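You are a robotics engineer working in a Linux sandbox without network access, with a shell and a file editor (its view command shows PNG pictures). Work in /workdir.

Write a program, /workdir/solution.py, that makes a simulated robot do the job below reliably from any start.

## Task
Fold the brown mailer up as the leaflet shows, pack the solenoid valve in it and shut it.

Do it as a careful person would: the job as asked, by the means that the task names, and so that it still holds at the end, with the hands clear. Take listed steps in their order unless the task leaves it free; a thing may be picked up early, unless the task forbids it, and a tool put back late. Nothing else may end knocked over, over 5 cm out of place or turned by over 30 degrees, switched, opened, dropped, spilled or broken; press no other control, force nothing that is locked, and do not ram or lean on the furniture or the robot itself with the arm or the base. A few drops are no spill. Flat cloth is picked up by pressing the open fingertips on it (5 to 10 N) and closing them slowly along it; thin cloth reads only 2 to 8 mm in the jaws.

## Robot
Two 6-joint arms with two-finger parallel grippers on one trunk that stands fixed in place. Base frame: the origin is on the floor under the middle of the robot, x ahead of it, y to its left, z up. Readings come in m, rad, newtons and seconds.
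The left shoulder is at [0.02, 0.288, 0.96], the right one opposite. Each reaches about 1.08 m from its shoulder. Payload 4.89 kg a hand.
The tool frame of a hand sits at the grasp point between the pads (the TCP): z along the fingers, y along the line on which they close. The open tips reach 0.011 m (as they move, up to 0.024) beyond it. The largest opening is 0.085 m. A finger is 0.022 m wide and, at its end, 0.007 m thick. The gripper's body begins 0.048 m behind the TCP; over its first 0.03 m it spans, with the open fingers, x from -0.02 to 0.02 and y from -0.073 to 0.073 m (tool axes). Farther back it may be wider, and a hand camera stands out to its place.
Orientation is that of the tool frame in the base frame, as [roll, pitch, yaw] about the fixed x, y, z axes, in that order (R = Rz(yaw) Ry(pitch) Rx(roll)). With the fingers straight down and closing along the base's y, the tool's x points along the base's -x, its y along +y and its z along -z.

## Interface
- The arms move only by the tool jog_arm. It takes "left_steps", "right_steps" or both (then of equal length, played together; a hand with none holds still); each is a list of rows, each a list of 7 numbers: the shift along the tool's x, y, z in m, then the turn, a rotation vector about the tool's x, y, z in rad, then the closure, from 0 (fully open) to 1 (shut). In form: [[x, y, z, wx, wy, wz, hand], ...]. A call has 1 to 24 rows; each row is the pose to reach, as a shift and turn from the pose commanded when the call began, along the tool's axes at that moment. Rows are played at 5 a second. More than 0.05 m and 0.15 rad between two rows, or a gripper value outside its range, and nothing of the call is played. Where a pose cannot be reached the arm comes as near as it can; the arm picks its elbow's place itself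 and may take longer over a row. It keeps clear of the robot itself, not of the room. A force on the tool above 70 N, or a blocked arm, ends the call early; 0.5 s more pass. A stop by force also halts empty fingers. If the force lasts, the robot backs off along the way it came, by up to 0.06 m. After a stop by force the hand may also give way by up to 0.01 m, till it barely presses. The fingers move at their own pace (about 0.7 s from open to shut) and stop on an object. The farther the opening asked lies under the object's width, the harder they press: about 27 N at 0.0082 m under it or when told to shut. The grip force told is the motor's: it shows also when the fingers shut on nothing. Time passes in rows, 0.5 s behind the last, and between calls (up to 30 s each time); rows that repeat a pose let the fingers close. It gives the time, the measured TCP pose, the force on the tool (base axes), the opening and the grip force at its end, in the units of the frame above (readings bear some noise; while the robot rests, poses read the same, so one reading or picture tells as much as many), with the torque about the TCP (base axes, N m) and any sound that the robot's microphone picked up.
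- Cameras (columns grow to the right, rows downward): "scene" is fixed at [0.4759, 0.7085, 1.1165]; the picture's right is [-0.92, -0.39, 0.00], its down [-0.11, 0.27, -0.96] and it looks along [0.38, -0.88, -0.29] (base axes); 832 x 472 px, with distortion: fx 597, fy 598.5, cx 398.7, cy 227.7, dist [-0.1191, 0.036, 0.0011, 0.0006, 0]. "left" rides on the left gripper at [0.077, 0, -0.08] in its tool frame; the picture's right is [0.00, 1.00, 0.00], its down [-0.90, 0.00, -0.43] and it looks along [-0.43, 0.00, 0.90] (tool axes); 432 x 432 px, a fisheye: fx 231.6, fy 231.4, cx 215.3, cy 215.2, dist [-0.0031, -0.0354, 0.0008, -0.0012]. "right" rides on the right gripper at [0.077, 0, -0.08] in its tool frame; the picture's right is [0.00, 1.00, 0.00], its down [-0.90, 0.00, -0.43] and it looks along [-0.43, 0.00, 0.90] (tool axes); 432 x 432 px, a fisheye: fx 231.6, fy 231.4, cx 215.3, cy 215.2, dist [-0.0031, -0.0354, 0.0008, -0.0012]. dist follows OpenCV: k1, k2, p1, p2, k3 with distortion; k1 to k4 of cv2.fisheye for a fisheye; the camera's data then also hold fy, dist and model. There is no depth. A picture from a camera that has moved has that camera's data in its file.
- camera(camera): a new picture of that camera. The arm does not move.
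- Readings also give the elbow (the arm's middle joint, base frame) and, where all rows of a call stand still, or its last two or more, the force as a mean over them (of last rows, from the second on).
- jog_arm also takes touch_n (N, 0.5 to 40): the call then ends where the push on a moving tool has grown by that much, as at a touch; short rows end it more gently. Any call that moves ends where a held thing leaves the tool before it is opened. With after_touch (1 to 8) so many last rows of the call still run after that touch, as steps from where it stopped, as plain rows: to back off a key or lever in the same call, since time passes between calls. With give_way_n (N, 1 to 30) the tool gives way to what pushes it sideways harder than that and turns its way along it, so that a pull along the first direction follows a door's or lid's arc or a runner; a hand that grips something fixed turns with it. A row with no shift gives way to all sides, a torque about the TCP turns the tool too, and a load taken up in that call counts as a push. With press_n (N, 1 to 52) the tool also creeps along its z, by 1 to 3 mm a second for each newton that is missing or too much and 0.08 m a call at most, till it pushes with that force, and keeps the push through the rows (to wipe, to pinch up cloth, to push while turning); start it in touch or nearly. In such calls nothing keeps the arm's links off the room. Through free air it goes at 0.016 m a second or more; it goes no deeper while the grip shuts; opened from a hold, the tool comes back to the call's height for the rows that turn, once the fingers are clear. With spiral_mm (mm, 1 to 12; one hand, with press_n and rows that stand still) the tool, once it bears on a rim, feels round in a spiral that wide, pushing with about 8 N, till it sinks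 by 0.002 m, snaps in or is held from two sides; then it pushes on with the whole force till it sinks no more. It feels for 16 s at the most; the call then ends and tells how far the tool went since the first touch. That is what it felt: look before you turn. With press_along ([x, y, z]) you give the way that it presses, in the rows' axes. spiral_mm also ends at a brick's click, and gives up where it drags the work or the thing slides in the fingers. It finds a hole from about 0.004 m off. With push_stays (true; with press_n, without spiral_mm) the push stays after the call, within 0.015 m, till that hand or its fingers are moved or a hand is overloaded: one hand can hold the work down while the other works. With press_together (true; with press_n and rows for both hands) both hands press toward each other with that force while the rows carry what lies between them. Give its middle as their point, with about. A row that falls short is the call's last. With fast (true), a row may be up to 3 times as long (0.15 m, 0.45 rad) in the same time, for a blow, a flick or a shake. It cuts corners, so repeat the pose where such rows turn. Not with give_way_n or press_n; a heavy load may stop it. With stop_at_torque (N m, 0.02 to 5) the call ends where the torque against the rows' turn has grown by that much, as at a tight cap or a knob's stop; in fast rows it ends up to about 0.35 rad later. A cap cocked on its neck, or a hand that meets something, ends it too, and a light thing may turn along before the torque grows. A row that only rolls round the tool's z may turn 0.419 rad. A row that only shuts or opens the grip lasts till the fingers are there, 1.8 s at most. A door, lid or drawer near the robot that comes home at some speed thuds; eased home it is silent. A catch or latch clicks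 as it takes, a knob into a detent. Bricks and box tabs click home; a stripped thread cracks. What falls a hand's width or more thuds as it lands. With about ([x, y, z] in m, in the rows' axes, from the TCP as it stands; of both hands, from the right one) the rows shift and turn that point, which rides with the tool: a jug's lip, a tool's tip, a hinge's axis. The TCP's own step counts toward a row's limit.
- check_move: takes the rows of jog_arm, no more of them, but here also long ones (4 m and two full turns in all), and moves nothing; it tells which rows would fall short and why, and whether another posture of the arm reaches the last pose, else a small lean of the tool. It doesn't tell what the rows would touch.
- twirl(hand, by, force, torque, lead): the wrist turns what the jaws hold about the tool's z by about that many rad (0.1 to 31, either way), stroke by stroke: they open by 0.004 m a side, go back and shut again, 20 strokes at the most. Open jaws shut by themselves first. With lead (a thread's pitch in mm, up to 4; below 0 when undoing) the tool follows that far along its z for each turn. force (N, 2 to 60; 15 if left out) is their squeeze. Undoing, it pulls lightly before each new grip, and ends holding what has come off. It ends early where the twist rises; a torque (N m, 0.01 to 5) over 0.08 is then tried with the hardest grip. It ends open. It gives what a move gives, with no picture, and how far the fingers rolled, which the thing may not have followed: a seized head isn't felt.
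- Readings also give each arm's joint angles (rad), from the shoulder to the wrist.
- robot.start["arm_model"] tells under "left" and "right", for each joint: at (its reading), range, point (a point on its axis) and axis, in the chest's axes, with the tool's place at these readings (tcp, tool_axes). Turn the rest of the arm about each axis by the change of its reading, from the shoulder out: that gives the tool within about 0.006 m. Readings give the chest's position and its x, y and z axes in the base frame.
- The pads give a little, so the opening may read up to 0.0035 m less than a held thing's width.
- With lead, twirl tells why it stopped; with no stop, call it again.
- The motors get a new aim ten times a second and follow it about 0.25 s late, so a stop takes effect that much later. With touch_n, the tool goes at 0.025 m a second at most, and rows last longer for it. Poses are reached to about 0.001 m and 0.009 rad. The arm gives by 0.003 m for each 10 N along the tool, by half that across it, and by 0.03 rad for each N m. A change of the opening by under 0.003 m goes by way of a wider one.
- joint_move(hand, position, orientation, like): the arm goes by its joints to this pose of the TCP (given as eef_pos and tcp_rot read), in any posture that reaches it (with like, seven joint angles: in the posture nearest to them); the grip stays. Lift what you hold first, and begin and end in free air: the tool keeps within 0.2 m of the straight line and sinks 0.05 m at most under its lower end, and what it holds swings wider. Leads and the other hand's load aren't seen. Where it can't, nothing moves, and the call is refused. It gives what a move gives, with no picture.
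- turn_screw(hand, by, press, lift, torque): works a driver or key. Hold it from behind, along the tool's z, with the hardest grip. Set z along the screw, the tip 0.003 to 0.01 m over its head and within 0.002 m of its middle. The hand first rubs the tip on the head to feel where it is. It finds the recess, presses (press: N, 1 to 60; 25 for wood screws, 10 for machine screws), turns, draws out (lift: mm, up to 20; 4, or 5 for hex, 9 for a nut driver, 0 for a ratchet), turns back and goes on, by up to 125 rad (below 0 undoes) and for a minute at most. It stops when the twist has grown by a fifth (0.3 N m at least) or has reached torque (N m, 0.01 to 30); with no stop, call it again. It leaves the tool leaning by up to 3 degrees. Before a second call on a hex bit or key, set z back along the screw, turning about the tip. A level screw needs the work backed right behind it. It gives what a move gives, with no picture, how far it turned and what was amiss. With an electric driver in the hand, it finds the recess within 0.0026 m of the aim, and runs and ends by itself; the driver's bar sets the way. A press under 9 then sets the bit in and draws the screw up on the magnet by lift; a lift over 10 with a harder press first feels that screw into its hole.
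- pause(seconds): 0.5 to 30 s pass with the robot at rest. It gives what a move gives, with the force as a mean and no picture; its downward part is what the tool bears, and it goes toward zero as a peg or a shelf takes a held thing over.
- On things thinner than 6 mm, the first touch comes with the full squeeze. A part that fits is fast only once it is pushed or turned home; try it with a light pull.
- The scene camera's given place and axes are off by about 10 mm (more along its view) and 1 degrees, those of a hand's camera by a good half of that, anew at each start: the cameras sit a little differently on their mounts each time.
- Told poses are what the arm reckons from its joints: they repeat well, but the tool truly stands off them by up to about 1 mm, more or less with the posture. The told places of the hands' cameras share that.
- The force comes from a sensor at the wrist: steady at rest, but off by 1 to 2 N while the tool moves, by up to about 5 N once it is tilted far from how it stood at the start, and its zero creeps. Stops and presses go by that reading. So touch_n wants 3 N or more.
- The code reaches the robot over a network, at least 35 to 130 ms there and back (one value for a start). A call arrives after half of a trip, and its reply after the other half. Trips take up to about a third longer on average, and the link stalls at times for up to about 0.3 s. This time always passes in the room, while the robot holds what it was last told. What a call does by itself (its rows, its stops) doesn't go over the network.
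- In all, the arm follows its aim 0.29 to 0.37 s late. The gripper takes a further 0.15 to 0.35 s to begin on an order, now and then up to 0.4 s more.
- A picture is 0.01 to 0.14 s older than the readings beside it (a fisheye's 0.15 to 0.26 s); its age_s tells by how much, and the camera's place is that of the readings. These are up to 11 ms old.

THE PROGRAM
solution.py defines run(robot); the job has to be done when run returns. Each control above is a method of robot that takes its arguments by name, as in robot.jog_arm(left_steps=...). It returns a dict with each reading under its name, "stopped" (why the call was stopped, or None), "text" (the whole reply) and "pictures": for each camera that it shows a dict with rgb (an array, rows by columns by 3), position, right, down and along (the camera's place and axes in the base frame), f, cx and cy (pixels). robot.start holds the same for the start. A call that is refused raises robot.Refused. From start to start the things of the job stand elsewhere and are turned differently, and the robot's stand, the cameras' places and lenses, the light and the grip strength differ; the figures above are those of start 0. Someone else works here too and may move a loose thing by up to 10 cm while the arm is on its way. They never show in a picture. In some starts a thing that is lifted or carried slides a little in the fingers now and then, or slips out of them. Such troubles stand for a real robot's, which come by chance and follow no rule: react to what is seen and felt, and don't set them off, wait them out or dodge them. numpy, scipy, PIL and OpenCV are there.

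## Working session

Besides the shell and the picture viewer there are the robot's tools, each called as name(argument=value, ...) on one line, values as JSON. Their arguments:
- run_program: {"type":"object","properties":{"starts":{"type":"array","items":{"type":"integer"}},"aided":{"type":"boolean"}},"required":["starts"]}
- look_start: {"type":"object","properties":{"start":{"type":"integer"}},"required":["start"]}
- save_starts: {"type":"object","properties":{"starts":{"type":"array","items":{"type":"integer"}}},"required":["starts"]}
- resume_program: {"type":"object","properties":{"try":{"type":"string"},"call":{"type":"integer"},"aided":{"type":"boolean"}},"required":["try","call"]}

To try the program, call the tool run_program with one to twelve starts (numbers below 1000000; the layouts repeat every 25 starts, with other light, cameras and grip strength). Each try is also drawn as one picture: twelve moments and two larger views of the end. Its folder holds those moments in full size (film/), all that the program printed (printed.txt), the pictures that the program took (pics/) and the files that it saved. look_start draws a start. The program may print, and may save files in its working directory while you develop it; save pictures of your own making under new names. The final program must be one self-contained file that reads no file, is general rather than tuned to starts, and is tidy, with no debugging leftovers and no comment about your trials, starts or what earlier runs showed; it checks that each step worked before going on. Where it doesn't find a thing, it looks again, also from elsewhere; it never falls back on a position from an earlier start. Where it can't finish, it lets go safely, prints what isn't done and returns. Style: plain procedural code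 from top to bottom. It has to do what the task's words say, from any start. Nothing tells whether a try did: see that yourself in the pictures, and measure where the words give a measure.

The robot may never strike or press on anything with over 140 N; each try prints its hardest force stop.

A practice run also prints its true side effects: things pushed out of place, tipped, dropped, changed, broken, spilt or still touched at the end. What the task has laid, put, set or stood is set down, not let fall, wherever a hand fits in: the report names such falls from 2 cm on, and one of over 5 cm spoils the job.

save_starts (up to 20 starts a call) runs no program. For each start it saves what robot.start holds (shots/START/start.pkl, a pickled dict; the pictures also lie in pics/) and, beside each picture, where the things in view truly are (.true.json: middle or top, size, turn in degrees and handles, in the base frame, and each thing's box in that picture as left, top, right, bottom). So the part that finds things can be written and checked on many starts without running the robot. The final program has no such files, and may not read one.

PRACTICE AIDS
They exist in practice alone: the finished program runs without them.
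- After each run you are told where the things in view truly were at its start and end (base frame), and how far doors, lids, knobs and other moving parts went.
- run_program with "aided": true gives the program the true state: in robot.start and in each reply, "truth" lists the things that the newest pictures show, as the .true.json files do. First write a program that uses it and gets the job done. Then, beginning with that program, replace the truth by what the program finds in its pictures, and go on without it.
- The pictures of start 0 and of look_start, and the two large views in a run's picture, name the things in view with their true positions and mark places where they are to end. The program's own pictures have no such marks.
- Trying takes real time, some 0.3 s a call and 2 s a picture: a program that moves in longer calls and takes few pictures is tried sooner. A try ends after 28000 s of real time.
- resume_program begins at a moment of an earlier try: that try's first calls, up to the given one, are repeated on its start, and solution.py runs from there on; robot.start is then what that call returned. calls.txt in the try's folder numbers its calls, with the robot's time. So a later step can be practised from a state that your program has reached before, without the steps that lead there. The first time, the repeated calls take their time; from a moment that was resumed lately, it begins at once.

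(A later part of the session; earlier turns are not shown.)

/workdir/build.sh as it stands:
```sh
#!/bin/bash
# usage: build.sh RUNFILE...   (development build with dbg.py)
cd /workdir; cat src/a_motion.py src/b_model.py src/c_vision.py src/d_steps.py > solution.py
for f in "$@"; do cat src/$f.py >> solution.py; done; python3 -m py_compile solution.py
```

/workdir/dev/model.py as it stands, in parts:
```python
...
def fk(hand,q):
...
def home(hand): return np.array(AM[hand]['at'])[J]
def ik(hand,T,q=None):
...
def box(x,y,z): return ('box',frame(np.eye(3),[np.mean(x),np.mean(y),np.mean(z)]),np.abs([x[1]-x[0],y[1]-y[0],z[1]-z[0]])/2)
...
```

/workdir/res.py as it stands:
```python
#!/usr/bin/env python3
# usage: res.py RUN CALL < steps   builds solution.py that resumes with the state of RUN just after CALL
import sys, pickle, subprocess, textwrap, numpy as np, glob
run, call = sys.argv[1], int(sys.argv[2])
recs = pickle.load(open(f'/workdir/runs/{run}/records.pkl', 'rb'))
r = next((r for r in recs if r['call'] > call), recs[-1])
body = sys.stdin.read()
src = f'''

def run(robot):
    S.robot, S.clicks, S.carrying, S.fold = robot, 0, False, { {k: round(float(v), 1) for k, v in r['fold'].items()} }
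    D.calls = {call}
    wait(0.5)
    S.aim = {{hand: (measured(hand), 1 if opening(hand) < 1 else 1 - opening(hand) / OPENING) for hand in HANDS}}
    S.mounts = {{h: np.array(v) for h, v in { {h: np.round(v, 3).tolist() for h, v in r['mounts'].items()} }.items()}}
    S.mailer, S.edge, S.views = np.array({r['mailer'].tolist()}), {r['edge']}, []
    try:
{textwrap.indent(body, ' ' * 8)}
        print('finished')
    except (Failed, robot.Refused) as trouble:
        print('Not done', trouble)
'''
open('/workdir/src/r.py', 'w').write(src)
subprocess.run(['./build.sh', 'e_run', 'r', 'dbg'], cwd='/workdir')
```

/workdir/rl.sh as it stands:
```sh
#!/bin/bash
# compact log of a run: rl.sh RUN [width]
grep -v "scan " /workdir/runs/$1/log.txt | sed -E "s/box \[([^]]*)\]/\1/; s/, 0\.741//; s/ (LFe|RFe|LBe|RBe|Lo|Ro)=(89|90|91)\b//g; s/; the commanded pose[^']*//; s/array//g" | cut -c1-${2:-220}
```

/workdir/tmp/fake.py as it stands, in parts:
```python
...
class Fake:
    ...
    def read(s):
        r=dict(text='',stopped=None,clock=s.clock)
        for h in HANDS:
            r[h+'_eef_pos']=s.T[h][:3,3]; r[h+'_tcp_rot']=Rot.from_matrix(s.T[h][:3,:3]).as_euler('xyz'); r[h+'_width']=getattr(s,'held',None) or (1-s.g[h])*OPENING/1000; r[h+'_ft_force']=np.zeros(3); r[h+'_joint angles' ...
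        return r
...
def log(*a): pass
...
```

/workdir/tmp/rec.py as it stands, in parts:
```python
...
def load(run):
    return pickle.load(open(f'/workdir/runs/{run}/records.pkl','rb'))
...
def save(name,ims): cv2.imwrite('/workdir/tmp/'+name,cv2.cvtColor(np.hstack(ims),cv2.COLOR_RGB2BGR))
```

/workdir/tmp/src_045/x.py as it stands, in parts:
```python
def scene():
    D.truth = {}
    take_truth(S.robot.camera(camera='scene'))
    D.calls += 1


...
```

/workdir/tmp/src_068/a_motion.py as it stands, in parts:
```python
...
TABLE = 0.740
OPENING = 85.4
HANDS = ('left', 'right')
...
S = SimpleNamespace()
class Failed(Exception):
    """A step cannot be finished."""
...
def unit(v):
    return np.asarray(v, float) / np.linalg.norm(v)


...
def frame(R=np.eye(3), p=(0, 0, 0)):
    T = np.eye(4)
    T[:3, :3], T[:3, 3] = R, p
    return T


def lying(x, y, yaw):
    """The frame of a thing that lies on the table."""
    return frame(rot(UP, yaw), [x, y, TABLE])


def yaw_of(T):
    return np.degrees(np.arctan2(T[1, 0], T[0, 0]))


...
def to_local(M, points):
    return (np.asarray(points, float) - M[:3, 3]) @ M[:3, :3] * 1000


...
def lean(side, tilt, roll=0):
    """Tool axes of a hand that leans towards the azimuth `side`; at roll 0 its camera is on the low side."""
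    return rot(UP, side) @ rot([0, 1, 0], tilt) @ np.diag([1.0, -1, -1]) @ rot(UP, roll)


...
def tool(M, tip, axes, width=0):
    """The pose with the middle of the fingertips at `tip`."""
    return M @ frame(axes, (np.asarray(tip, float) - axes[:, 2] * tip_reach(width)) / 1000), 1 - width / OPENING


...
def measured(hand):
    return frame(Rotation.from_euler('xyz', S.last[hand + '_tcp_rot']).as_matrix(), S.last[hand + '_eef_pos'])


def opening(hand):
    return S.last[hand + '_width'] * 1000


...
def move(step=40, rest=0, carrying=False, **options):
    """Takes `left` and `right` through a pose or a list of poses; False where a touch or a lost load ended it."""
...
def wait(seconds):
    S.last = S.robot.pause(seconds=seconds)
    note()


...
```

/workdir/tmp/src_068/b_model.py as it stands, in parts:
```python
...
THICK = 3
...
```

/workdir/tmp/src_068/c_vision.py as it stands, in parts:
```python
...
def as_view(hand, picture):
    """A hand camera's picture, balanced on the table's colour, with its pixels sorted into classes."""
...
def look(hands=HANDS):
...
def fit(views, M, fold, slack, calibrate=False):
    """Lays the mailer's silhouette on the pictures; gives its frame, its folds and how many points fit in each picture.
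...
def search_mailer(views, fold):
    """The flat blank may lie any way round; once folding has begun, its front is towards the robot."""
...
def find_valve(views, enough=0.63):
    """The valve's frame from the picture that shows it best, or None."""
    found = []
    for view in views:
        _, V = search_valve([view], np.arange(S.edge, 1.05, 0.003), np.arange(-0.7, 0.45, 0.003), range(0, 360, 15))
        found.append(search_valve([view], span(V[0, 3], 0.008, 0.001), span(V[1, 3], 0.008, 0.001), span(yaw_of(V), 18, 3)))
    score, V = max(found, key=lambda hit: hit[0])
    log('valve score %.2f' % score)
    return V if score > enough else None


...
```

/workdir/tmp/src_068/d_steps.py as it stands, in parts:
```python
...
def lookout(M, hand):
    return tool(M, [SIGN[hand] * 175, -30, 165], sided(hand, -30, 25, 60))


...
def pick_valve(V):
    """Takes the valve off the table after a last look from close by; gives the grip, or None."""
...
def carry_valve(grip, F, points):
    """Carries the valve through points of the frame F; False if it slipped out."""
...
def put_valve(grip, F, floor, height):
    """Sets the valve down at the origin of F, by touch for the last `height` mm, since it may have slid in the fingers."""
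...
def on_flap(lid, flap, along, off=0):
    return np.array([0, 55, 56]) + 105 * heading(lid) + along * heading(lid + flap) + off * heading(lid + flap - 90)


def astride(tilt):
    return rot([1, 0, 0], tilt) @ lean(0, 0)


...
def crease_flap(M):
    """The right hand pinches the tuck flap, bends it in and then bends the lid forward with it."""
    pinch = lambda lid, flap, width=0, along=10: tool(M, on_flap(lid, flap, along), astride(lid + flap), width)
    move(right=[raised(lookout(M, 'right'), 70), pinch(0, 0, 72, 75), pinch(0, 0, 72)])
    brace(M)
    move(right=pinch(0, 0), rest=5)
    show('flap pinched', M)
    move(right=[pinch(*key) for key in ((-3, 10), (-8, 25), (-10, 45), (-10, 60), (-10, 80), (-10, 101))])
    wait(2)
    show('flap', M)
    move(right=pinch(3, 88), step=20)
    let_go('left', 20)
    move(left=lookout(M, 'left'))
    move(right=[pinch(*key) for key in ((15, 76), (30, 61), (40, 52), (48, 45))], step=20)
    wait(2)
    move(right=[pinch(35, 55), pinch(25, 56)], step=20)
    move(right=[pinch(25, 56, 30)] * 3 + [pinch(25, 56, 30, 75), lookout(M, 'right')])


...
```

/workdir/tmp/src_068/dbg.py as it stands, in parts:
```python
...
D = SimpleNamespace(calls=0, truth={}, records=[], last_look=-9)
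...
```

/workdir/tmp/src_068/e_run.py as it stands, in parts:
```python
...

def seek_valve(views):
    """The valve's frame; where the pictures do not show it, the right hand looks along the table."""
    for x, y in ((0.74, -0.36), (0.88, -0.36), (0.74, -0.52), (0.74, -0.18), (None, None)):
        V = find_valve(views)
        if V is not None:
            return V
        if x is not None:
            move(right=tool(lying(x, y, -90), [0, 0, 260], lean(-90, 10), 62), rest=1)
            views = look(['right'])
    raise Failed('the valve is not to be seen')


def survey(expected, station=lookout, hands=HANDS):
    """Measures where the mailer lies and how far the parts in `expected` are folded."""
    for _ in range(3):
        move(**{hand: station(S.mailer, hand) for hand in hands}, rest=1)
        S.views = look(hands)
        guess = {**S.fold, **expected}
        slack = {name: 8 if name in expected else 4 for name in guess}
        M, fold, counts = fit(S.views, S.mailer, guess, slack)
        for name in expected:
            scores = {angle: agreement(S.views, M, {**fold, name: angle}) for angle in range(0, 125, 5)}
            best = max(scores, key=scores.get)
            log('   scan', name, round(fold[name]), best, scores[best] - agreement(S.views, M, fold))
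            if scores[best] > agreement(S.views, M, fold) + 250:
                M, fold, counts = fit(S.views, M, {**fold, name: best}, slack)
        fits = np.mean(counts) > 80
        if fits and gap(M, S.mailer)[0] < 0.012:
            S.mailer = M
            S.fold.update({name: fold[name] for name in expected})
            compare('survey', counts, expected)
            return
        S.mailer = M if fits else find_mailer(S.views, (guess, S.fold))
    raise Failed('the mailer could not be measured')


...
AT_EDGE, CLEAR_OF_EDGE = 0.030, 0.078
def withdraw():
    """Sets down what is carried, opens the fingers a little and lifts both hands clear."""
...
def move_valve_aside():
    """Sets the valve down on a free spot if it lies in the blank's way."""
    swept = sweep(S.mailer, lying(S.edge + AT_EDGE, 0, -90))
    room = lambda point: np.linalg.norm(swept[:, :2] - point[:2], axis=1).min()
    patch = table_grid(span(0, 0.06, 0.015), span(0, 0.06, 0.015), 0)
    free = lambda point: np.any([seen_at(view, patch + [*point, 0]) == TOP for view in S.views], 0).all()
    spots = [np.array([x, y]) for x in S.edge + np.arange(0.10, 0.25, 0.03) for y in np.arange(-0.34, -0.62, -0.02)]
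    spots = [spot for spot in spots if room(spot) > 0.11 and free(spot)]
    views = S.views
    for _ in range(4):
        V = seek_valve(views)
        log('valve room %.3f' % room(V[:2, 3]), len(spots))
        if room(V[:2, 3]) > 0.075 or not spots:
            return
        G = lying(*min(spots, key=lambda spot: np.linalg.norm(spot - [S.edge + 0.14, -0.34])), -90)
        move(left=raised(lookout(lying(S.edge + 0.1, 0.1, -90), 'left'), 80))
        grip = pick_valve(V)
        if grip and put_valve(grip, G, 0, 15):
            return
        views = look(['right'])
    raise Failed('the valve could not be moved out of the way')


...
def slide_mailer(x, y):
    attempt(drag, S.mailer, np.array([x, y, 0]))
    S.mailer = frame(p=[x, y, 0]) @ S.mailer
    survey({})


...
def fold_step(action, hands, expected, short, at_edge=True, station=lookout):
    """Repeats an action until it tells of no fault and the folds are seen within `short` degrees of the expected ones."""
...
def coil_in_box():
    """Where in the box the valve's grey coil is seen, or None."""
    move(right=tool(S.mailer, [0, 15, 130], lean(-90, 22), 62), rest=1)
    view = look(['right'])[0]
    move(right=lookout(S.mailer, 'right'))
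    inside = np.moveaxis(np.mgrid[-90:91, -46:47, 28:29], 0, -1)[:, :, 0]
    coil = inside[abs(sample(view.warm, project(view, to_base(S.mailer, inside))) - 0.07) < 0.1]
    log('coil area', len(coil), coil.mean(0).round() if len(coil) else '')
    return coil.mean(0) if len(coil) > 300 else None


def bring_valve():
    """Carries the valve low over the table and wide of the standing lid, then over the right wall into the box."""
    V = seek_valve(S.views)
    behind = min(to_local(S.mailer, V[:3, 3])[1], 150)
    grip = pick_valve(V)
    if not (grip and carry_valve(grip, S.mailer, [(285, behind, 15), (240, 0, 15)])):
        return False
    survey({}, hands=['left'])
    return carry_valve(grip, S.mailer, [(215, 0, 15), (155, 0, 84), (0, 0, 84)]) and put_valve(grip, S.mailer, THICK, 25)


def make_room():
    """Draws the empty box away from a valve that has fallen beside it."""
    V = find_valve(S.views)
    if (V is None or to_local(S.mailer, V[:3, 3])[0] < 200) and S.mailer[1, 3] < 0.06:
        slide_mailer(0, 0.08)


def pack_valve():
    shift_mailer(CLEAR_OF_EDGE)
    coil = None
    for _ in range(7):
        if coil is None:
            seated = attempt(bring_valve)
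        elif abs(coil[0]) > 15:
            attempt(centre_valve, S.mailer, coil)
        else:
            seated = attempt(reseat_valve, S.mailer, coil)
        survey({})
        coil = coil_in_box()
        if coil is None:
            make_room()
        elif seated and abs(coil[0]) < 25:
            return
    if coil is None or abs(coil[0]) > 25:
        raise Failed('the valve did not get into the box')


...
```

View /workdir/tmp/a231.png

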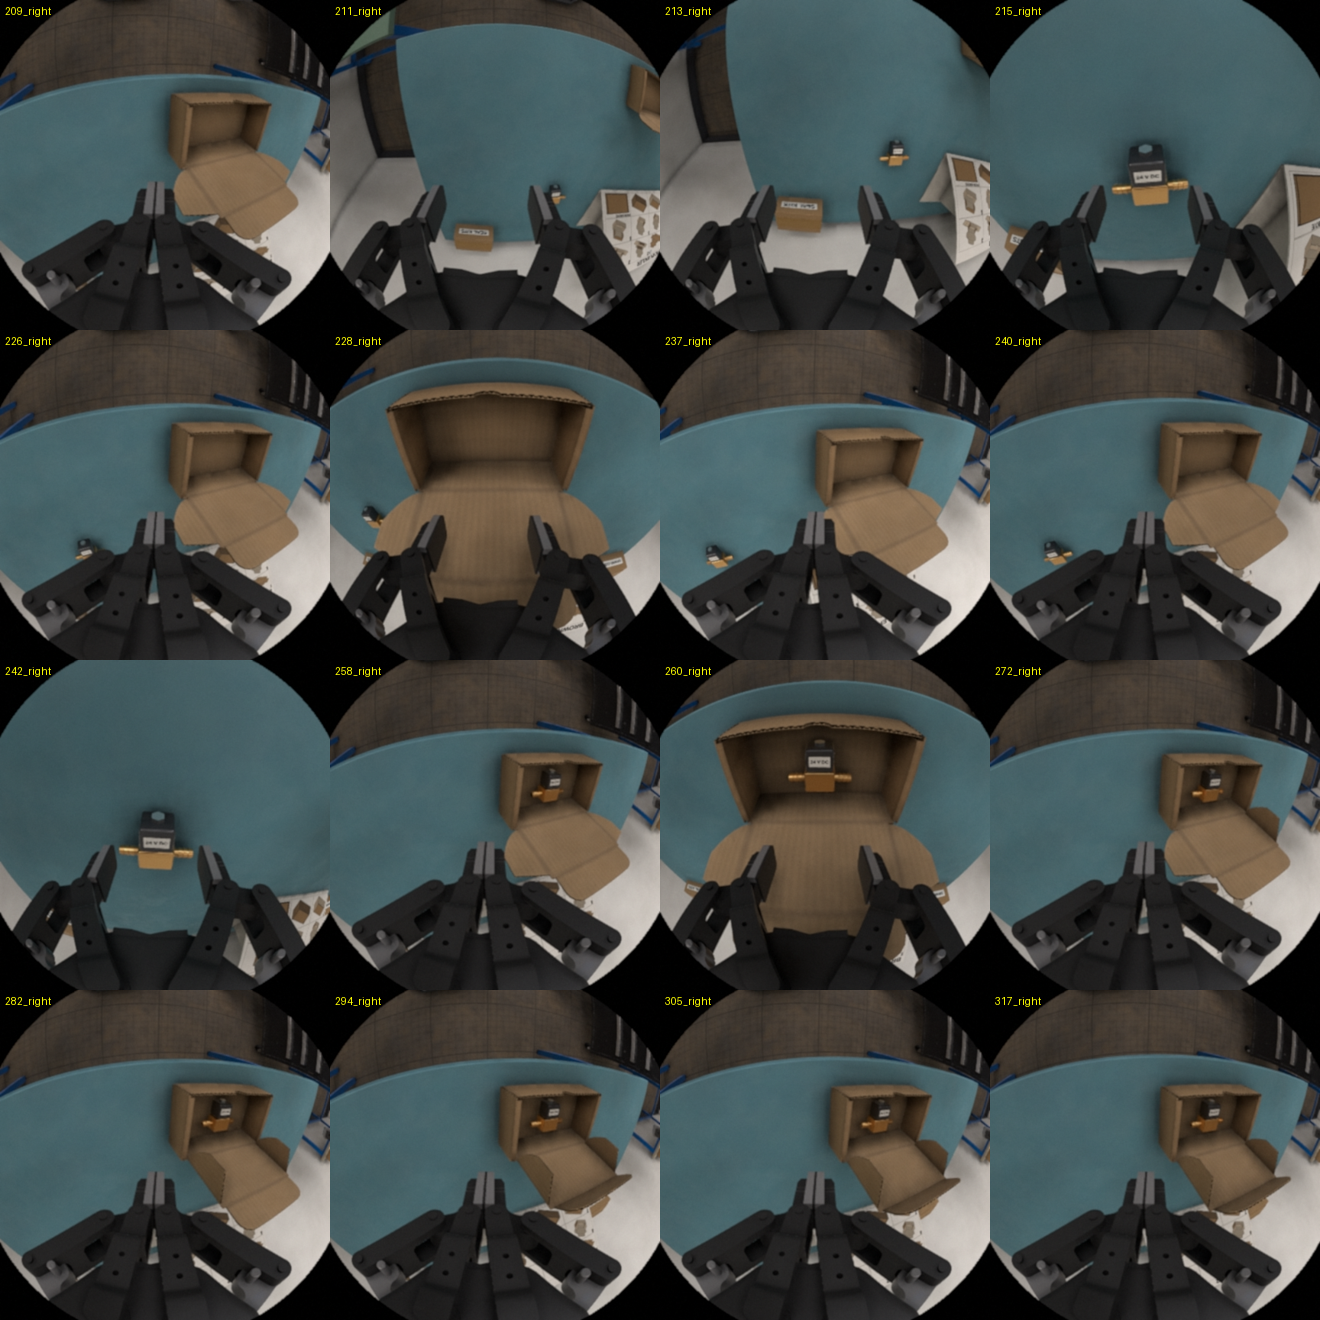

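```bash
cd /workdir && cat > tmp/c3.py <<'EOF'
exec(open('/workdir/tmp/rec.py').read())
import json
from PIL import Image, ImageDraw
def view_file(run,name,width=62):
    j=json.load(open(f'/workdir/runs/{run}/pics/{name}.json')); j['rgb']=np.array(Image.open(f'/workdir/runs/{run}/pics/{name}.png').convert('RGB'))
    hand=name.split('_')[1]
    C=frame(np.column_stack([j[k] for k in('right','down','along')]),j['position'])
    d=unit([-0.43,0,0.90]); Rm=np.column_stack([[0,1,0],np.cross(d,[0,1,0]),d])
    T=C@np.linalg.inv(frame(Rm,[0.077,0,-0.08]))
    S.last={hand+'_tcp_rot':Rotation.from_matrix(T[:3,:3]).as_euler('xyz'),hand+'_eef_pos':T[:3,3],hand+'_width':width/1000}
    v=as_view(hand,j); v.rgb=j['rgb']; return v
S.mounts={h:np.zeros(6) for h in HANDS}; S.edge=0.578
if __name__=='__main__':
    run='068_start231'
    vs=[view_file(run,n,0) for n in('002_left','003_right','006_left','007_right','009_left','011_right','013_left','014_right')]
    S.mounts={h:np.zeros(6) for h in HANDS}
    sc,M=search_mailer(vs[-2:],{}); M,_,c=fit(vs[-2:],M,{},{}); M,_,c=fit(vs,M,{},{},calibrate=True); print(c,S.mounts)
    ims=[]
    for n,w in(('014_right',0),('186_right',62),('189_right',62),('191_right',62),('211_right',62),('213_right',62),('215_right',62),('195_right',0),('226_right',0)):
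        v=view_file(run,n,w); V=find_valve([v],0)
        print(n,V[:2,3].round(3),round(yaw_of(V)))
        im=Image.fromarray(v.rgb); ImageDraw.Draw(im).text((5,5),n,fill='yellow'); ims.append(np.array(im))
    save('b231.png',ims[:4])
EOF
python3 tmp/c3.py
```

```text
[176, 193, 212, 219, 290, 212, 327, 377] {'left': array([ 0.37268622, -0.46311449, -6.42747425,  0.5762846 , -0.46590342,
        0.04214318]), 'right': array([ 7.56086149,  3.37719225, -4.08857152, -0.48600331, -0.39471137,
        0.34916591])}
valve score 0.69
014_right [ 0.934 -0.218] 93
valve score 0.37
186_right [ 1.001 -0.008] 132
valve score 0.89
189_right [ 0.939 -0.218] 96
valve score 0.37
191_right [ 0.967 -0.18 ] 180
valve score 0.36
211_right [1.001 0.012] 84
valve score 0.87
213_right [ 0.994 -0.191] 90
valve score 0.81
215_right [ 0.991 -0.188] 90
valve score 0.32
195_right [ 0.729 -0.079] -141
valve score 0.32
226_right [ 0.767 -0.019] 180
```

View /workdir/tmp/b231.png

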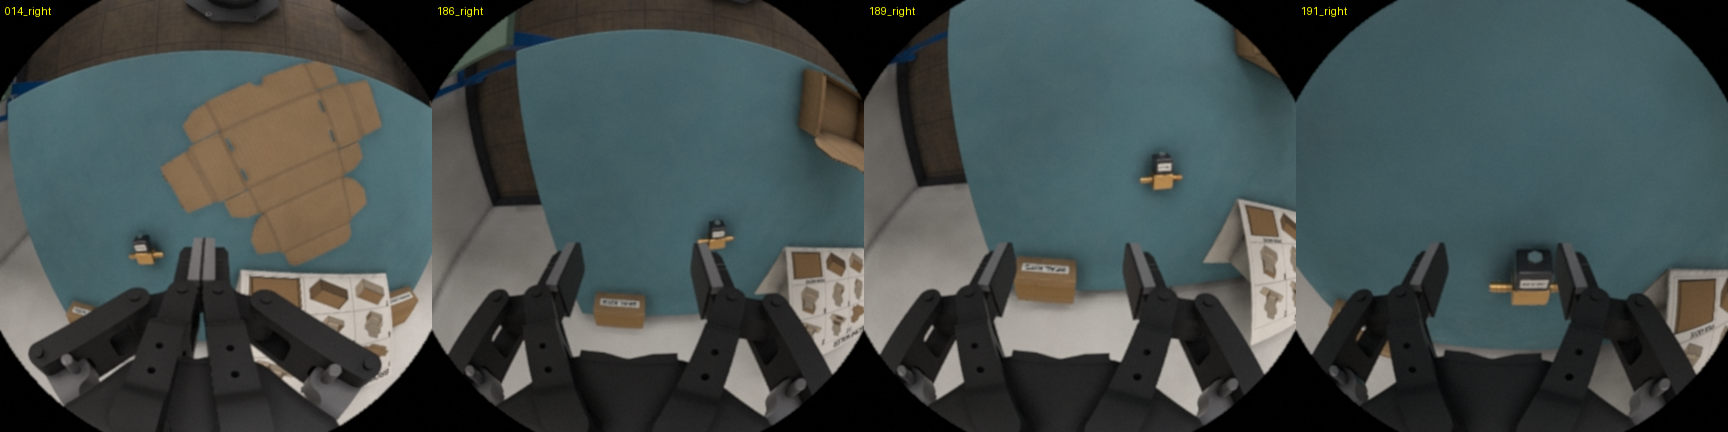

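```bash
cd /workdir && python3 - <<'EOF'
import re
p='src/e_run.py'; s=open(p).read()
old=s[s.index('def seek_valve'):s.index('def survey')]
new='''def seek_valve(views):
    """The valve's frame, or None; where the pictures do not show it, the right hand looks along the table."""
    V = find_valve(views)
    for x, y in ((0.74, -0.36), (0.88, -0.36), (0.74, -0.52), (0.74, -0.18)):
        if V is None:
            move(right=tool(lying(x, y, -90), [0, 0, 260], lean(-90, 10), 62), rest=1)
            V = find_valve(look(['right']))
    return V


'''
s=s.replace(old,new)
s=s.replace('''        V = seek_valve(views)
        log('valve room''','''        V = seek_valve(views)
        if V is None:
            raise Failed('the valve is not to be seen')
        log('valve room''')
old=s[s.index('def bring_valve'):s.index('def pack_valve')]
new='''def bring_valve():
    """Carries the valve low over the table and wide of the standing lid, then over the right wall into the box.

    The empty box is first drawn away from a valve that lies right beside it or may be hidden by it.
    """
    V = seek_valve(S.views)
    if S.mailer[1, 3] < 0.05 and (V is None or (to_local(S.mailer, V[:3, 3])[:2] < [200, 150]).all()):
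        slide_mailer(S.edge + CLEAR_OF_EDGE - S.mailer[0, 3], 0.08)
        V = seek_valve(S.views)
    if V is None:
        return False
    behind = min(to_local(S.mailer, V[:3, 3])[1], 150)
    grip = pick_valve(V)
    if not (grip and carry_valve(grip, S.mailer, [(285, behind, 15), (240, 0, 15)])):
        return False
    survey({}, hands=['left'])
    return carry_valve(grip, S.mailer, [(215, 0, 15), (155, 0, 84), (0, 0, 84)]) and put_valve(grip, S.mailer, THICK, 25)


'''
s=s.replace(old,new)
s=s.replace('''        if coil is None:
            make_room()
        elif seated and abs(coil[0]) < 25:
            return
''','''        if coil is not None and seated and abs(coil[0]) < 25:
            return
''')
open(p,'w').write(s)
p='src/c_vision.py'; s=open(p).read()
s=s.replace("np.arange(S.edge, 1.05, 0.003)","np.arange(S.edge, 1.12, 0.003)")
open(p,'w').write(s)
EOF
cat > tmp/c4.py <<'EOF'
exec(open('/workdir/tmp/fake.py').read())
import glob,json
for name,keys in (('old',((0,0),(-3, 10), (-8, 25), (-10, 45), (-10, 60), (-10, 80), (-10, 101),(3,88),(15, 76), (30, 61), (40, 52), (48, 45))),
                  ('new',((0,0),(-3, 10), (-8, 25), (-10, 45), (-12, 60), (-14, 80), (-16, 101),(3,82),(15, 71), (30, 57), (40, 50), (48, 45)))):
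  for edge,dx,y in ((0.578,0.078,0),(0.564,0.086,0.04),(0.578,0.099,0.116),(0.564,0.099,0.13),(0.67,0.099,0.13)):
    M=lying(edge+dx,y,-90)
    pinch = lambda lid, flap, width=0, along=10: tool(M, on_flap(lid, flap, along), astride(lid + flap), width)
    q,_=ik('right',lookout(M,'right')[0],home('right')); out=[]
    for key in keys:
        q,e=ik('right',pinch(*key)[0],q); p=(fk('right',q)[1][3]-[edge,0,TABLE])*1000
        if sum(key)>80: out.append(f'{key} x{p[0]:.0f} z{p[2]:.0f} d{np.hypot(min(p[0],0),p[2]):.0f}')
    print(name,edge,dx,y,' | '.join(out))
xs=[]
for n in range(25):
    for f in glob.glob(f'/workdir/shots/{n}/pics/*scene.true.json'):
        t=json.load(open(f)); t=t if isinstance(t,list) else t.get('things',t)
        for o in t:
            if o['name']=='solenoid valve': xs.append((n,*o['centre'][:2]))
print(xs)
EOF
python3 tmp/c4.py
```

```text
old 0.578 0.078 0 (-10, 101) x-53 z55 d76 | (3, 88) x-74 z56 d93 | (15, 76) x-94 z53 d107 | (30, 61) x-116 z42 d123 | (40, 52) x-127 z27 d130 | (48, 45) x-135 z12 d135
old 0.564 0.086 0.04 (-10, 101) x-39 z55 d67 | (3, 88) x-60 z56 d82 | (15, 76) x-79 z53 d95 | (30, 61) x-102 z42 d110 | (40, 52) x-113 z27 d116 | (48, 45) x-120 z12 d121
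old 0.578 0.099 0.116 (-10, 101) x-19 z55 d58 | (3, 88) x-40 z56 d69 | (15, 76) x-60 z53 d80 | (30, 61) x-83 z42 d93 | (40, 52) x-94 z27 d98 | (48, 45) x-102 z12 d103
old 0.564 0.099 0.13 (-10, 101) x-16 z55 d57 | (3, 88) x-38 z56 d68 | (15, 76) x-57 z53 d78 | (30, 61) x-80 z42 d90 | (40, 52) x-92 z27 d96 | (48, 45) x-99 z12 d100
old 0.67 0.099 0.13 (-10, 101) x-26 z55 d60 | (3, 88) x-47 z56 d73 | (15, 76) x-67 z53 d85 | (30, 61) x-90 z42 d100 | (40, 52) x-102 z27 d105 | (48, 45) x-110 z12 d110
new 0.578 0.078 0 (-16, 101) x-53 z82 d97 | (3, 82) x-84 z85 d120 | (15, 71) x-102 z77 d128 | (30, 57) x-123 z62 d137 | (40, 50) x-131 z36 d136 | (48, 45) x-135 z12 d135
new 0.564 0.086 0.04 (-16, 101) x-39 z82 d90 | (3, 82) x-69 z86 d110 | (15, 71) x-87 z77 d117 | (30, 57) x-108 z62 d125 | (40, 50) x-117 z36 d122 | (48, 45) x-120 z12 d121
new 0.578 0.099 0.116 (-16, 101) x-19 z82 d84 | (3, 82) x-50 z86 d99 | (15, 71) x-68 z77 d103 | (30, 57) x-89 z62 d109 | (40, 50) x-98 z36 d105 | (48, 45) x-102 z12 d103
new 0.564 0.099 0.13 (-16, 101) x-16 z82 d83 | (3, 82) x-47 z86 d98 | (15, 71) x-65 z77 d101 | (30, 57) x-87 z62 d106 | (40, 50) x-95 z36 d102 | (48, 45) x-99 z12 d100
new 0.67 0.099 0.13 (-16, 101) x-25 z82 d85 | (3, 82) x-57 z86 d103 | (15, 71) x-75 z77 d108 | (30, 57) x-97 z62 d115 | (40, 50) x-106 z36 d112 | (48, 45) x-110 z12 d110
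[(0, 0.726, -0.235), (1, 0.801, -0.371), (2, 0.949, -0.243), (3, 0.833, -0.332), (4, 0.903, -0.323), (5, 0.851, -0.205), (6, 0.938, -0.218), (7, 0.885, -0.391), (8, 0.817, -0.196), (9, 0.911, -0.48), (10, 0.853, -0.309), (11, 0.88, -0.205), (12, 0.68, -0.246), (13, 0.668, -0.236), (14, 0.732, -0.276), (15, 0.919, -0.31), (16, 0.747, -0.278), (17, 0.753, -0.321), (18, 0.727, -0.349), (19, 0.864, -0.204), (20, 0.829, -0.222), (21, 0.97, -0.105), (22, 0.823, -0.304), (23, 0.818, -0.279), (24, 0.853, -0.187)]
```

```bash
cd /workdir && python3 - <<'EOF'
p='src/d_steps.py'; s=open(p).read()
s=s.replace("((-3, 10), (-8, 25), (-10, 45), (-10, 60), (-10, 80), (-10, 101))","((-3, 10), (-8, 25), (-10, 45), (-12, 60), (-14, 80), (-16, 101))")
s=s.replace("pinch(3, 88)","pinch(3, 83)")
s=s.replace("((15, 76), (30, 61), (40, 52), (48, 45))","((15, 72), (30, 59), (40, 52), (48, 45))")
s=s.replace('''    """The right hand pinches the tuck flap, bends it in and then bends the lid forward with it."""''','''    """The right hand pinches the tuck flap, bends it in and then bends the lid forward with it.

    The lid is tipped back meanwhile, which keeps the wrist clear of the table's edge.
    """''')
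open(p,'w').write(s)
EOF
cat > src/r.py <<'EOF'


def run(robot):
    S.robot, S.clicks, S.carrying = robot, 0, False
    S.fold = {'back wall': 88, 'front wall': 88}
    for h in HANDS:
        S.fold.update({h + ' front ear': 89, h + ' back ear': 89, h + ' outer wall': 90, h + ' wall top': 90, h + ' inner wall': 90, h + ' wing': 93})
    D.calls = 242
    wait(0.5)
    S.aim = {hand: (measured(hand), 1 if opening(hand) < 1 else 1 - opening(hand) / OPENING) for hand in HANDS}
    S.mounts = {'left': np.array([0.37, -0.46, -6.43, 0.58, -0.47, 0.04]), 'right': np.array([7.56, 3.38, -4.09, -0.49, -0.39, 0.35])}
    S.mailer, S.edge, S.views = lying(0.677, 0.116, -90), 0.578, []
    try:
        survey({})
        fold_step(crease_flap, [], {'lid': 24, 'tuck flap': 54}, 14, at_edge=False)
        fold_step(shut_lid, [], {'lid': 91, 'tuck flap': 90}, 8, at_edge=False, station=low_lookout)
        withdraw()
        print('finished')
    except (Failed, robot.Refused) as trouble:
        print('Not done', trouble)
EOF
./build.sh e_run r dbg
```

```text
(no output)
```

resume_program(try="068_start231", call=242, aided=true)

```text
start 231: the program ran to its end; ended at 531 s after 35 calls; force stops 0; side effects: none; picture: runs/070_start231/film.png
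truly, at the start (base frame, m): brown mailer middle [0.727, 0.037, 0.741], turned -63.0 degrees; solenoid valve middle [0.938, -0.218, 0.753], turned 97.0 degrees; brown mailer inside top [0.731, 0.039, 0.743], turned -63.0 degrees; brown mailer left front ear middle [0.604, 0.102, 0.741], turned to -0.0 degrees (shut 90.0, open 0.0); brown mailer left inner wall middle [0.645, 0.199, 0.741], turned to 0.0 degrees (shut 90.0, open 0.0); brown mailer left wall top middle [0.658, 0.172, 0.741], turned to 0.0 degrees (shut 90.0, open 0.0); brown mailer left outer wall middle [0.672, 0.145, 0.741], turned to -0.0 degrees (shut 90.0, open 0.0); brown mailer front wall middle [0.655, 0.0, 0.741], turned to 0.0 degrees (shut 90.0, open 0.0); brown mailer left back ear middle [0.747, 0.175, 0.741], turned to 0.0 degrees (shut 90.0, open 0.0); brown mailer back wall middle [0.8, 0.074, 0.741], turned to -0.0 degrees (shut 90.0, open 0.0); brown mailer right front ear middle [0.707, -0.1, 0.741], turned to -0.0 degrees (shut 90.0, open 0.0); brown mailer left lid wing middle [0.826, 0.201, 0.741], turned to 0.0 degrees (shut 90.0, open 0.0); brown mailer right inner wall middle [0.81, -0.125, 0.741], turned to 0.0 degrees (shut 90.0, open 0.0); brown mailer right wall top middle [0.796, -0.098, 0.741], turned to 0.0 degrees (shut 90.0, open 0.0); brown mailer right outer wall middle [0.782, -0.071, 0.741], turned to -0.0 degrees (shut 90.0, open 0.0); brown mailer lid middle [0.871, 0.11, 0.741], turned to -0.0 degrees (shut 90.0, open 0.0)
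truly, at the end (base frame, m): brown mailer left wall top middle [0.679, 0.208, 0.797], turned to 90.4 degrees (shut 90.0, open 0.0); brown mailer right wall top middle [0.676, 0.027, 0.797], turned to 88.4 degrees (shut 90.0, open 0.0); brown mailer left outer wall middle [0.679, 0.211, 0.769], turned to 89.5 degrees (shut 90.0, open 0.0); brown mailer right outer wall middle [0.676, 0.024, 0.769], turned to 89.5 degrees (shut 90.0, open 0.0); brown mailer left lid wing middle [0.679, 0.198, 0.774], turned to 94.1 degrees (shut 90.0, open 0.0); brown mailer left inner wall middle [0.679, 0.204, 0.769], turned to 88.9 degrees (shut 90.0, open 0.0); brown mailer right inner wall middle [0.676, 0.031, 0.77], turned to 90.8 degrees (shut 90.0, open 0.0); brown mailer lid middle [0.677, 0.118, 0.794], turned to 91.1 degrees (shut 90.0, open 0.0); brown mailer front wall middle [0.622, 0.118, 0.769], turned to 87.8 degrees (shut 90.0, open 0.0); brown mailer tuck flap middle [0.626, 0.118, 0.768], turned to 88.4 degrees (shut 90.0, open 0.0); brown mailer back wall middle [0.731, 0.117, 0.769], turned to 91.4 degrees (shut 90.0, open 0.0)
truly, parts that move: brown mailer left front ear turns from 90 (shut) to 0 (open) degrees: -0 at the start, -1.1 to 156.3 on the way, 89.4 at the end; brown mailer left inner wall turns from 90 (shut) to 0 (open) degrees: 0 at the start, 0 to 103.2 on the way, 88.9 at the end; brown mailer left wall top turns from 90 (shut) to 0 (open) degrees: 0 at the start, 0 to 99.3 on the way, 90.4 at the end; brown mailer left outer wall turns from 90 (shut) to 0 (open) degrees: -0 at the start, -0 to 90.5 on the way, 89.5 at the end; brown mailer front wall turns from 90 (shut) to 0 (open) degrees: 0 at the start, -1 to 134.8 on the way, 87.8 at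 the end; brown mailer left back ear turns from 90 (shut) to 0 (open) degrees: 0 at the start, -0.7 to 152.9 on the way, 89.5 at the end; brown mailer back wall turns from 90 (shut) to 0 (open) degrees: -0 at the start, -0.6 to 134.6 on the way, 91.4 at the end; brown mailer right front ear turns from 90 (shut) to 0 (open) degrees: -0 at the start, -1.1 to 158.1 on the way, 89.4 at the end
finished
```

```bash
cd /workdir && ./rl.sh 070_start231 260; git -C /workdir status 2>/dev/null | head -3; sed -n '/^def bring_valve/,/^def run/p' src/e_run.py
```

```text
[246 456s] == survey at 0.096,0.116,-91.8 err -0.6,0.3,-0.5 [346, 337]
[250 466s] flap pinched: 0.674, 0.116, 0.742 y-92 F=88 B=88 lid=3 Lt=91 Li=89 Rt=88 Lw=94 Rw=94 | l -88,-25,58.2 F1,-5,21 w0
[252 472s] flap: 0.676, 0.116 y-91 F=88 B=84 lid=-6 tuck=97 Lt=91 Li=89 Rt=88 Lw=94 Rw=94 | l -88,-24,58.4 F1,-2,20 w0
[262 489s] == survey at 0.102,0.117,-91.4 err -0.2,-0.1,-0.3 lid=24 tuck=52/53 [421, 394]
[265 501s] tucked: 0.679, 0.117 y-91 F=88 B=91 lid=60 tuck=111 Lt=90 Li=89 Rt=88 Lw=94 Rw=94 | l 0,65,42.9 F-1,3,-2 w0 | r -1,-26,78.0 F2,-3,2 w45
[268 511s] shut: 0.677, 0.118 y-91 F=88 B=91 lid=91 tuck=88 Lt=90 Li=89 Rt=88 Ri=91 Lw=94 Rw=94 VALVE [-1.0, -2.0, 16.0] t0 | l 0,64,42.9 F-1,1,-3 w0 | r -1,-34,57.3 F-0,3,11 w45
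[274 525s] == survey at 0.099,0.117,-91.3 err 0.6,-0.2,-0.4 lid=89 tuck=87 [381, 419]
def bring_valve():
    """Carries the valve low over the table and wide of the standing lid, then over the right wall into the box.

    The empty box is first drawn away from a valve that lies right beside it or may be hidden by it.
    """
    V = seek_valve(S.views)
    if S.mailer[1, 3] < 0.05 and (V is None or (to_local(S.mailer, V[:3, 3])[:2] < [200, 150]).all()):
        slide_mailer(S.edge + CLEAR_OF_EDGE - S.mailer[0, 3], 0.08)
        V = seek_valve(S.views)
    if V is None:
        return False
    behind = min(to_local(S.mailer, V[:3, 3])[1], 150)
    grip = pick_valve(V)
    if not (grip and carry_valve(grip, S.mailer, [(285, behind, 15), (240, 0, 15)])):
        return False
    survey({}, hands=['left'])
    return carry_valve(grip, S.mailer, [(215, 0, 15), (155, 0, 84), (0, 0, 84)]) and put_valve(grip, S.mailer, THICK, 25)


def pack_valve():
    shift_mailer(CLEAR_OF_EDGE)
    coil = None
    for _ in range(7):
        if coil is None:
            seated = attempt(bring_valve)
        elif abs(coil[0]) > 15:
            attempt(centre_valve, S.mailer, coil)
        else:
            seated = attempt(reseat_valve, S.mailer, coil)
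        survey({})
        coil = coil_in_box()
        if coil is not None and seated and abs(coil[0]) < 25:
            return
    if coil is None or abs(coil[0]) > 25:
        raise Failed('the valve did not get into the box')


def run(robot):
```

```bash
cd /workdir && python3 - <<'EOF'
p='src/e_run.py'; s=open(p).read()
s=s.replace('''        slide_mailer(S.edge + CLEAR_OF_EDGE - S.mailer[0, 3], 0.08)
''','''        move(right=lookout(S.mailer, 'right'))
        slide_mailer(S.edge + CLEAR_OF_EDGE - S.mailer[0, 3], 0.08)
''')
open(p,'w').write(s)
EOF
cat tmp/droptest.txt; ls runs | grep -E "^04[68]"; ./rl.sh 048_start29 200 | head -60
```

```text
global carry_valve
real, plan = carry_valve, []
def where(label):
    v = D.truth.get('solenoid valve')
    log('##', label, v and (np.round(to_local(true_frame() if 'brown mailer' in D.truth else S.mailer, v['centre'])).tolist(), 'yaw', v['yaw'], 'tilt', v['tilt']))
def carry_valve(grip, F, points):
    if len(points) == 3 and plan:
        x = plan.pop()
        real(grip, F, points[:2] + [(x, 0, 84)])
        move(right=opened(S.aim['right'], 42), rest=4)
        where('dropped at %d' % x)
        release_valve()
        where('dropped at %d' % x)
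        return False
    return real(grip, F, points)
survey({})
for x in XS:
    plan.append(x)
    pack_valve()
    where('packed')
    if x == XS[-1]:
        break
    v = D.truth['solenoid valve']
    V = lying(v['centre'][0], v['centre'][1], v['yaw'])
    grip = valve_grip(V)
    at = lambda z, width=44: valve_hand(grip, grip.frame, z, width)
    move(right=[at(130), at(50)])
    move(right=at(4), touch_n=10)
    move(right=at(4, 0), rest=4, carrying=True)
    move(right=at(90, 0), carrying=True)
    real(grip, S.mailer, [(0, 0, 90), (250, 0, 90), (290, 0, 30)])
    put_valve(grip, S.mailer @ frame(p=[0.33, 0, 0]), 0, 15)
    survey({})
046_start29
046_start30
046_start36
046_start39
046_start40
046_start41
046_start43
046_start44
046_start45
046_start47
046_start48
046_start49
048_start29
[185 342s] == survey at 0.077,0.009,-89.0 err -0.7,0.1,0.9 Lt=79/94 Li=93/85 [285, 297]
valve score 0.63
valve score 0.84
valve score 0.81
[192 353s] gripped: 0.707, 0.008 y-90 F=88 B=86 Lt=94 Li=85 VALVE [1.0, 2.0, 13.0] t0 | r 0,12,5.0 F-1,0,0 w30
[196 357s] == survey at 0.077,0.009,-89.2 err -1.2,0.6,0.6 Lt=79/94 Li=93/85 [283]
## dropped at 120 ([136.0, -32.0, 14.0], 'yaw', 143.0, 'tilt', 178)
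## dropped at 120 ([136.0, -32.0, 14.0], 'yaw', 143.0, 'tilt', 178)
[206 368s] == survey at 0.076,0.022,-91.4 err 0.1,-0.7,0.7 Lt=79/94 Li=93/85 [243, 277]
coil area 0 
valve score 0.90
[210 374s] pressed: 0.707, 0.022 y-92 F=88 B=86 Lt=94 Li=85 Rt=94 Ri=86 | r 0,6,4.5 F2,-2,9 w0
[211 377s] dragged: 0.716, 0.082 y-93 F=88 B=86 Lt=94 Li=85 Rt=94 Ri=86 | r -94,4,4.3 F4,-2,10 w0
[218 382s] == survey at 0.085,0.083,-92.1 err -0.7,-0.1,0.6 Lt=79/94 Li=93/85 [297, 292]
valve score 0.97
valve score 0.90
[223 391s] gripped: 0.716, 0.082 y-93 F=88 Lt=94 Li=85 Rt=94 Ri=86 VALVE [0.0, 0.0, 14.0] t178 | r -0,11,6.5 F-1,-0,1 w34
[227 396s] == survey at 0.086,0.083,-92.5 err -0.7,0.6,0.2 Lt=79/94 Li=93/85 [296]
[230 402s] set down: 0.716, 0.082 y-93 F=88 B=86 Lt=94 Li=85 Rt=94 Ri=86 VALVE [-0.0, 0.0, 16.0] t178 | r -0,11,9.2 F1,1,0 w34
[235 408s] == survey at 0.085,0.082,-92.0 err -0.4,-0.2,0.7 Lt=79/94 Li=93/85 [290, 289]
coil area 756 [-1. 13. 28.]
## packed ([-1.0, 1.0, 17.0], 'yaw', 86.0, 'tilt', 178)
   ! 239 ['stopped in row 2 (right hand): the force on the tool changed by as much as was asked'] ['l', ([-0., -0., -0.]), ([ 0. , -0.1,  0. ])] ['r', ([-1., -1.,  2.]), ([ 0.1, -0.1, -0. ])]
   ! 244 ['stopped in row 1 (right hand): the force on the tool changed by as much as was asked'] ['l', ([-1., -0.,  0.]), ([ 0. , -0.1,  0. ])] ['r', ([-0., -0., -0.]), ([ 0. , -0.1, -0. ])]
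[244 423s] set down: 0.717, 0.082 y-93 F=88 Lt=94 Li=85 Rt=94 Ri=86 VALVE [-0.0, -1.0, 13.0] t178 | r 0,-11,19.5 F0,-0,-0 w34
[249 428s] == survey at 0.086,0.083,-91.9 err -0.5,-0.2,0.9 Lt=79/94 Li=93/85 [290, 291]
[251 433s] pressed: 0.717, 0.082 y-93 F=88 B=86 Lt=94 Li=85 Rt=94 Ri=86 | r 0,5,4.3 F2,-2,10 w0
[252 436s] dragged: 0.715, 0.021 y-92 F=88 B=86 Lt=94 Li=85 Rt=94 Ri=86 | r 95,-1,4.5 F-4,-2,13 w0
[259 441s] == survey at 0.085,0.022,-91.3 err -0.6,0.4,0.6 Lt=79/94 Li=93/85 [288, 290]
valve score 0.99
valve score 0.93
[264 449s] gripped: 0.715, 0.021 y-92 Lt=94 Li=85 Rt=94 Ri=86 VALVE [0.0, -1.0, 14.0] t178 | r 0,11,7.1 F1,-0,2 w34
[268 453s] == survey at 0.085,0.022,-91.6 err -0.8,0.6,0.3 Lt=79/94 Li=93/85 [285]
## dropped at 100 ([256.0, -19.0, 14.0], 'yaw', -8.0, 'tilt', 178)
## dropped at 100 ([256.0, -19.0, 14.0], 'yaw', -8.0, 'tilt', 178)
[275 462s] == survey at 0.086,0.032,-93.5 err -0.8,0.1,0.6 Lt=79/94 Li=93/85 [284, 303]
coil area 0 
valve score 0.98
valve score 0.98
valve score 0.83
[282 474s] gripped: 0.716, 0.031 y-94 Lt=94 Li=85 Rt=94 Ri=86 VALVE [-0.0, -2.0, 14.0] t178 | r 0,11,6.1 F-0,1,0 w30
[286 479s] == survey at 0.086,0.032,-93.9 err -0.9,0.8,0.3 Lt=79/94 Li=93/85 [286]
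[289 486s] set down: 0.716, 0.031 y-94 F=88 B=86 Lt=94 Li=85 Rt=94 Ri=86 VALVE [-0.0, 2.0, 16.0] t179 | r 0,-10,8.9 F1,-0,1 w30
[294 492s] == survey at 0.086,0.031,-93.5 err -0.5,0.3,0.6 Lt=79/94 Li=93/85 [273, 296]
coil area 835 [-0. -9. 28.]
## packed ([-1.0, 3.0, 17.0], 'yaw', -94.0, 'tilt', 178)
   ! 298 ['stopped in row 2 (right hand): the force on the tool changed by as much as was asked'] ['l', ([-1., -0.,  0.]), ([ 0.1, -0.1,  0.1])] ['r', ([-1.,  0.,  1.]), ([-0. , -0.1, -0.1])]
   ! 303 ['stopped in row 1 (right hand): the force on the tool changed by as much as was asked'] ['l', ([-1., -0.,  0.]), ([ 0. , -0.1,  0. ])] ['r', ([-1.,  0.,  1.]), ([ 0. , -0.2, -0.1])]
[303 508s] set down: 0.716, 0.031 y-94 Lt=94 Li=85 Rt=94 Ri=86 VALVE [-0.0, 2.0, 14.0] t178 | r 1,12,16.4 F-0,-1,1 w34
[308 514s] == survey at 0.086,0.031,-93.5 err -0.3,0.1,0.6 Lt=79/94 Li=93/85 [277, 300]
valve score 0.91
valve score 0.82
[313 523s] gripped: 0.716, 0.031 y-94 Lt=94 Li=85 Rt=94 Ri=86 VALVE [-0.0, 0.0, 14.0] t178 | r -0,12,5.7 F-1,1,-0 w30
[317 526s] == survey at 0.086,0.032,-93.8 err -0.9,0.5,0.4 Lt=79/94 Li=93/85 [282]
## dropped at 80 ([28.0, -5.0, 16.0], 'yaw', 83.0, 'tilt', 0)
## dropped at 80 ([28.0, -5.0, 16.0], 'yaw', 83.0, 'tilt', 0)
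[324 535s] == survey at 0.084,0.023,-93.1 err -1.2,-0.5,0.9 Lt=79/94 Li=93/85 [284, 292]
coil area 856 [ 29. -17.  28.]
   ! 330 ['stopped in row 2 (right hand): the force on the tool changed by as much as was asked'] ['l', ([-4., -0., 20.]), ([-0. ,  0.2, -0. ])] ['r', ([-0., -0., -0.]), ([ 0.1, -0.1, -0. ])]
[330 549s] touched: 0.715, 0.022 y-94 F=88 B=86 Lt=94 Li=85 Rt=93 Ri=87 VALVE [30.0, -5.0, 16.0] t0 | l -88,-25,57.3 F0,-4,20 w0 | r 73,-7,14.2 F0,-0,-0 w0
```

```bash
cd /workdir && (echo "XS = [135, 120]"; cat tmp/droptest.txt; cat <<'EOF'
for hand in HANDS:
    fold_step(fold_wing, [hand], {hand + ' wing': 93}, 12, at_edge=False)
fold_step(crease_flap, [], {'lid': 24, 'tuck flap': 54}, 14, at_edge=False)
fold_step(shut_lid, [], {'lid': 91, 'tuck flap': 90}, 8, at_edge=False, station=low_lookout)
withdraw()
EOF
) | ./res.py 046_start29 181; tail -60 src/r.py | head -20
```

```text
def run(robot):
    S.robot, S.clicks, S.carrying, S.fold = robot, 0, False, {'back wall': 85.5, 'front wall': 90.6, 'left front ear': 89.0, 'left back ear': 93.2, 'right front ear': 89.0, 'right back ear': 93.3, 'left outer wall': 89.8, 'right outer wall': 89.2, 'left wall top': 79.4, 'left inner wall': 93.2, 'right wall top': 90.5, 'right inner wall': 90.1}
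    D.calls = 181
    wait(0.5)
    S.aim = {hand: (measured(hand), 1 if opening(hand) < 1 else 1 - opening(hand) / OPENING) for hand in HANDS}
    S.mounts = {h: np.array(v) for h, v in {'left': [-2.938, -0.784, 6.63, -0.223, 0.214, -0.146], 'right': [-1.028, 3.588, -2.682, 0.131, 0.193, -0.492]}.items()}
    S.mailer, S.edge, S.views = np.array([[0.018822883858577142, 0.9998228338276973, 0.0, 0.7072200194630833], [-0.9998228338276975, 0.018822883858577152, 0.0, 0.0087471192422141], [0.0, 0.0, 0.9999999999999998, 0.74], [0.0, 0.0, 0.0, 1.0]]), 0.6305000000000003, []
    try:
        XS = [135, 120]
        global carry_valve
        real, plan = carry_valve, []
        def where(label):
            v = D.truth.get('solenoid valve')
            log('##', label, v and (np.round(to_local(true_frame() if 'brown mailer' in D.truth else S.mailer, v['centre'])).tolist(), 'yaw', v['yaw'], 'tilt', v['tilt']))
        def carry_valve(grip, F, points):
            if len(points) == 3 and plan:
                x = plan.pop()
                real(grip, F, points[:2] + [(x, 0, 84)])
```

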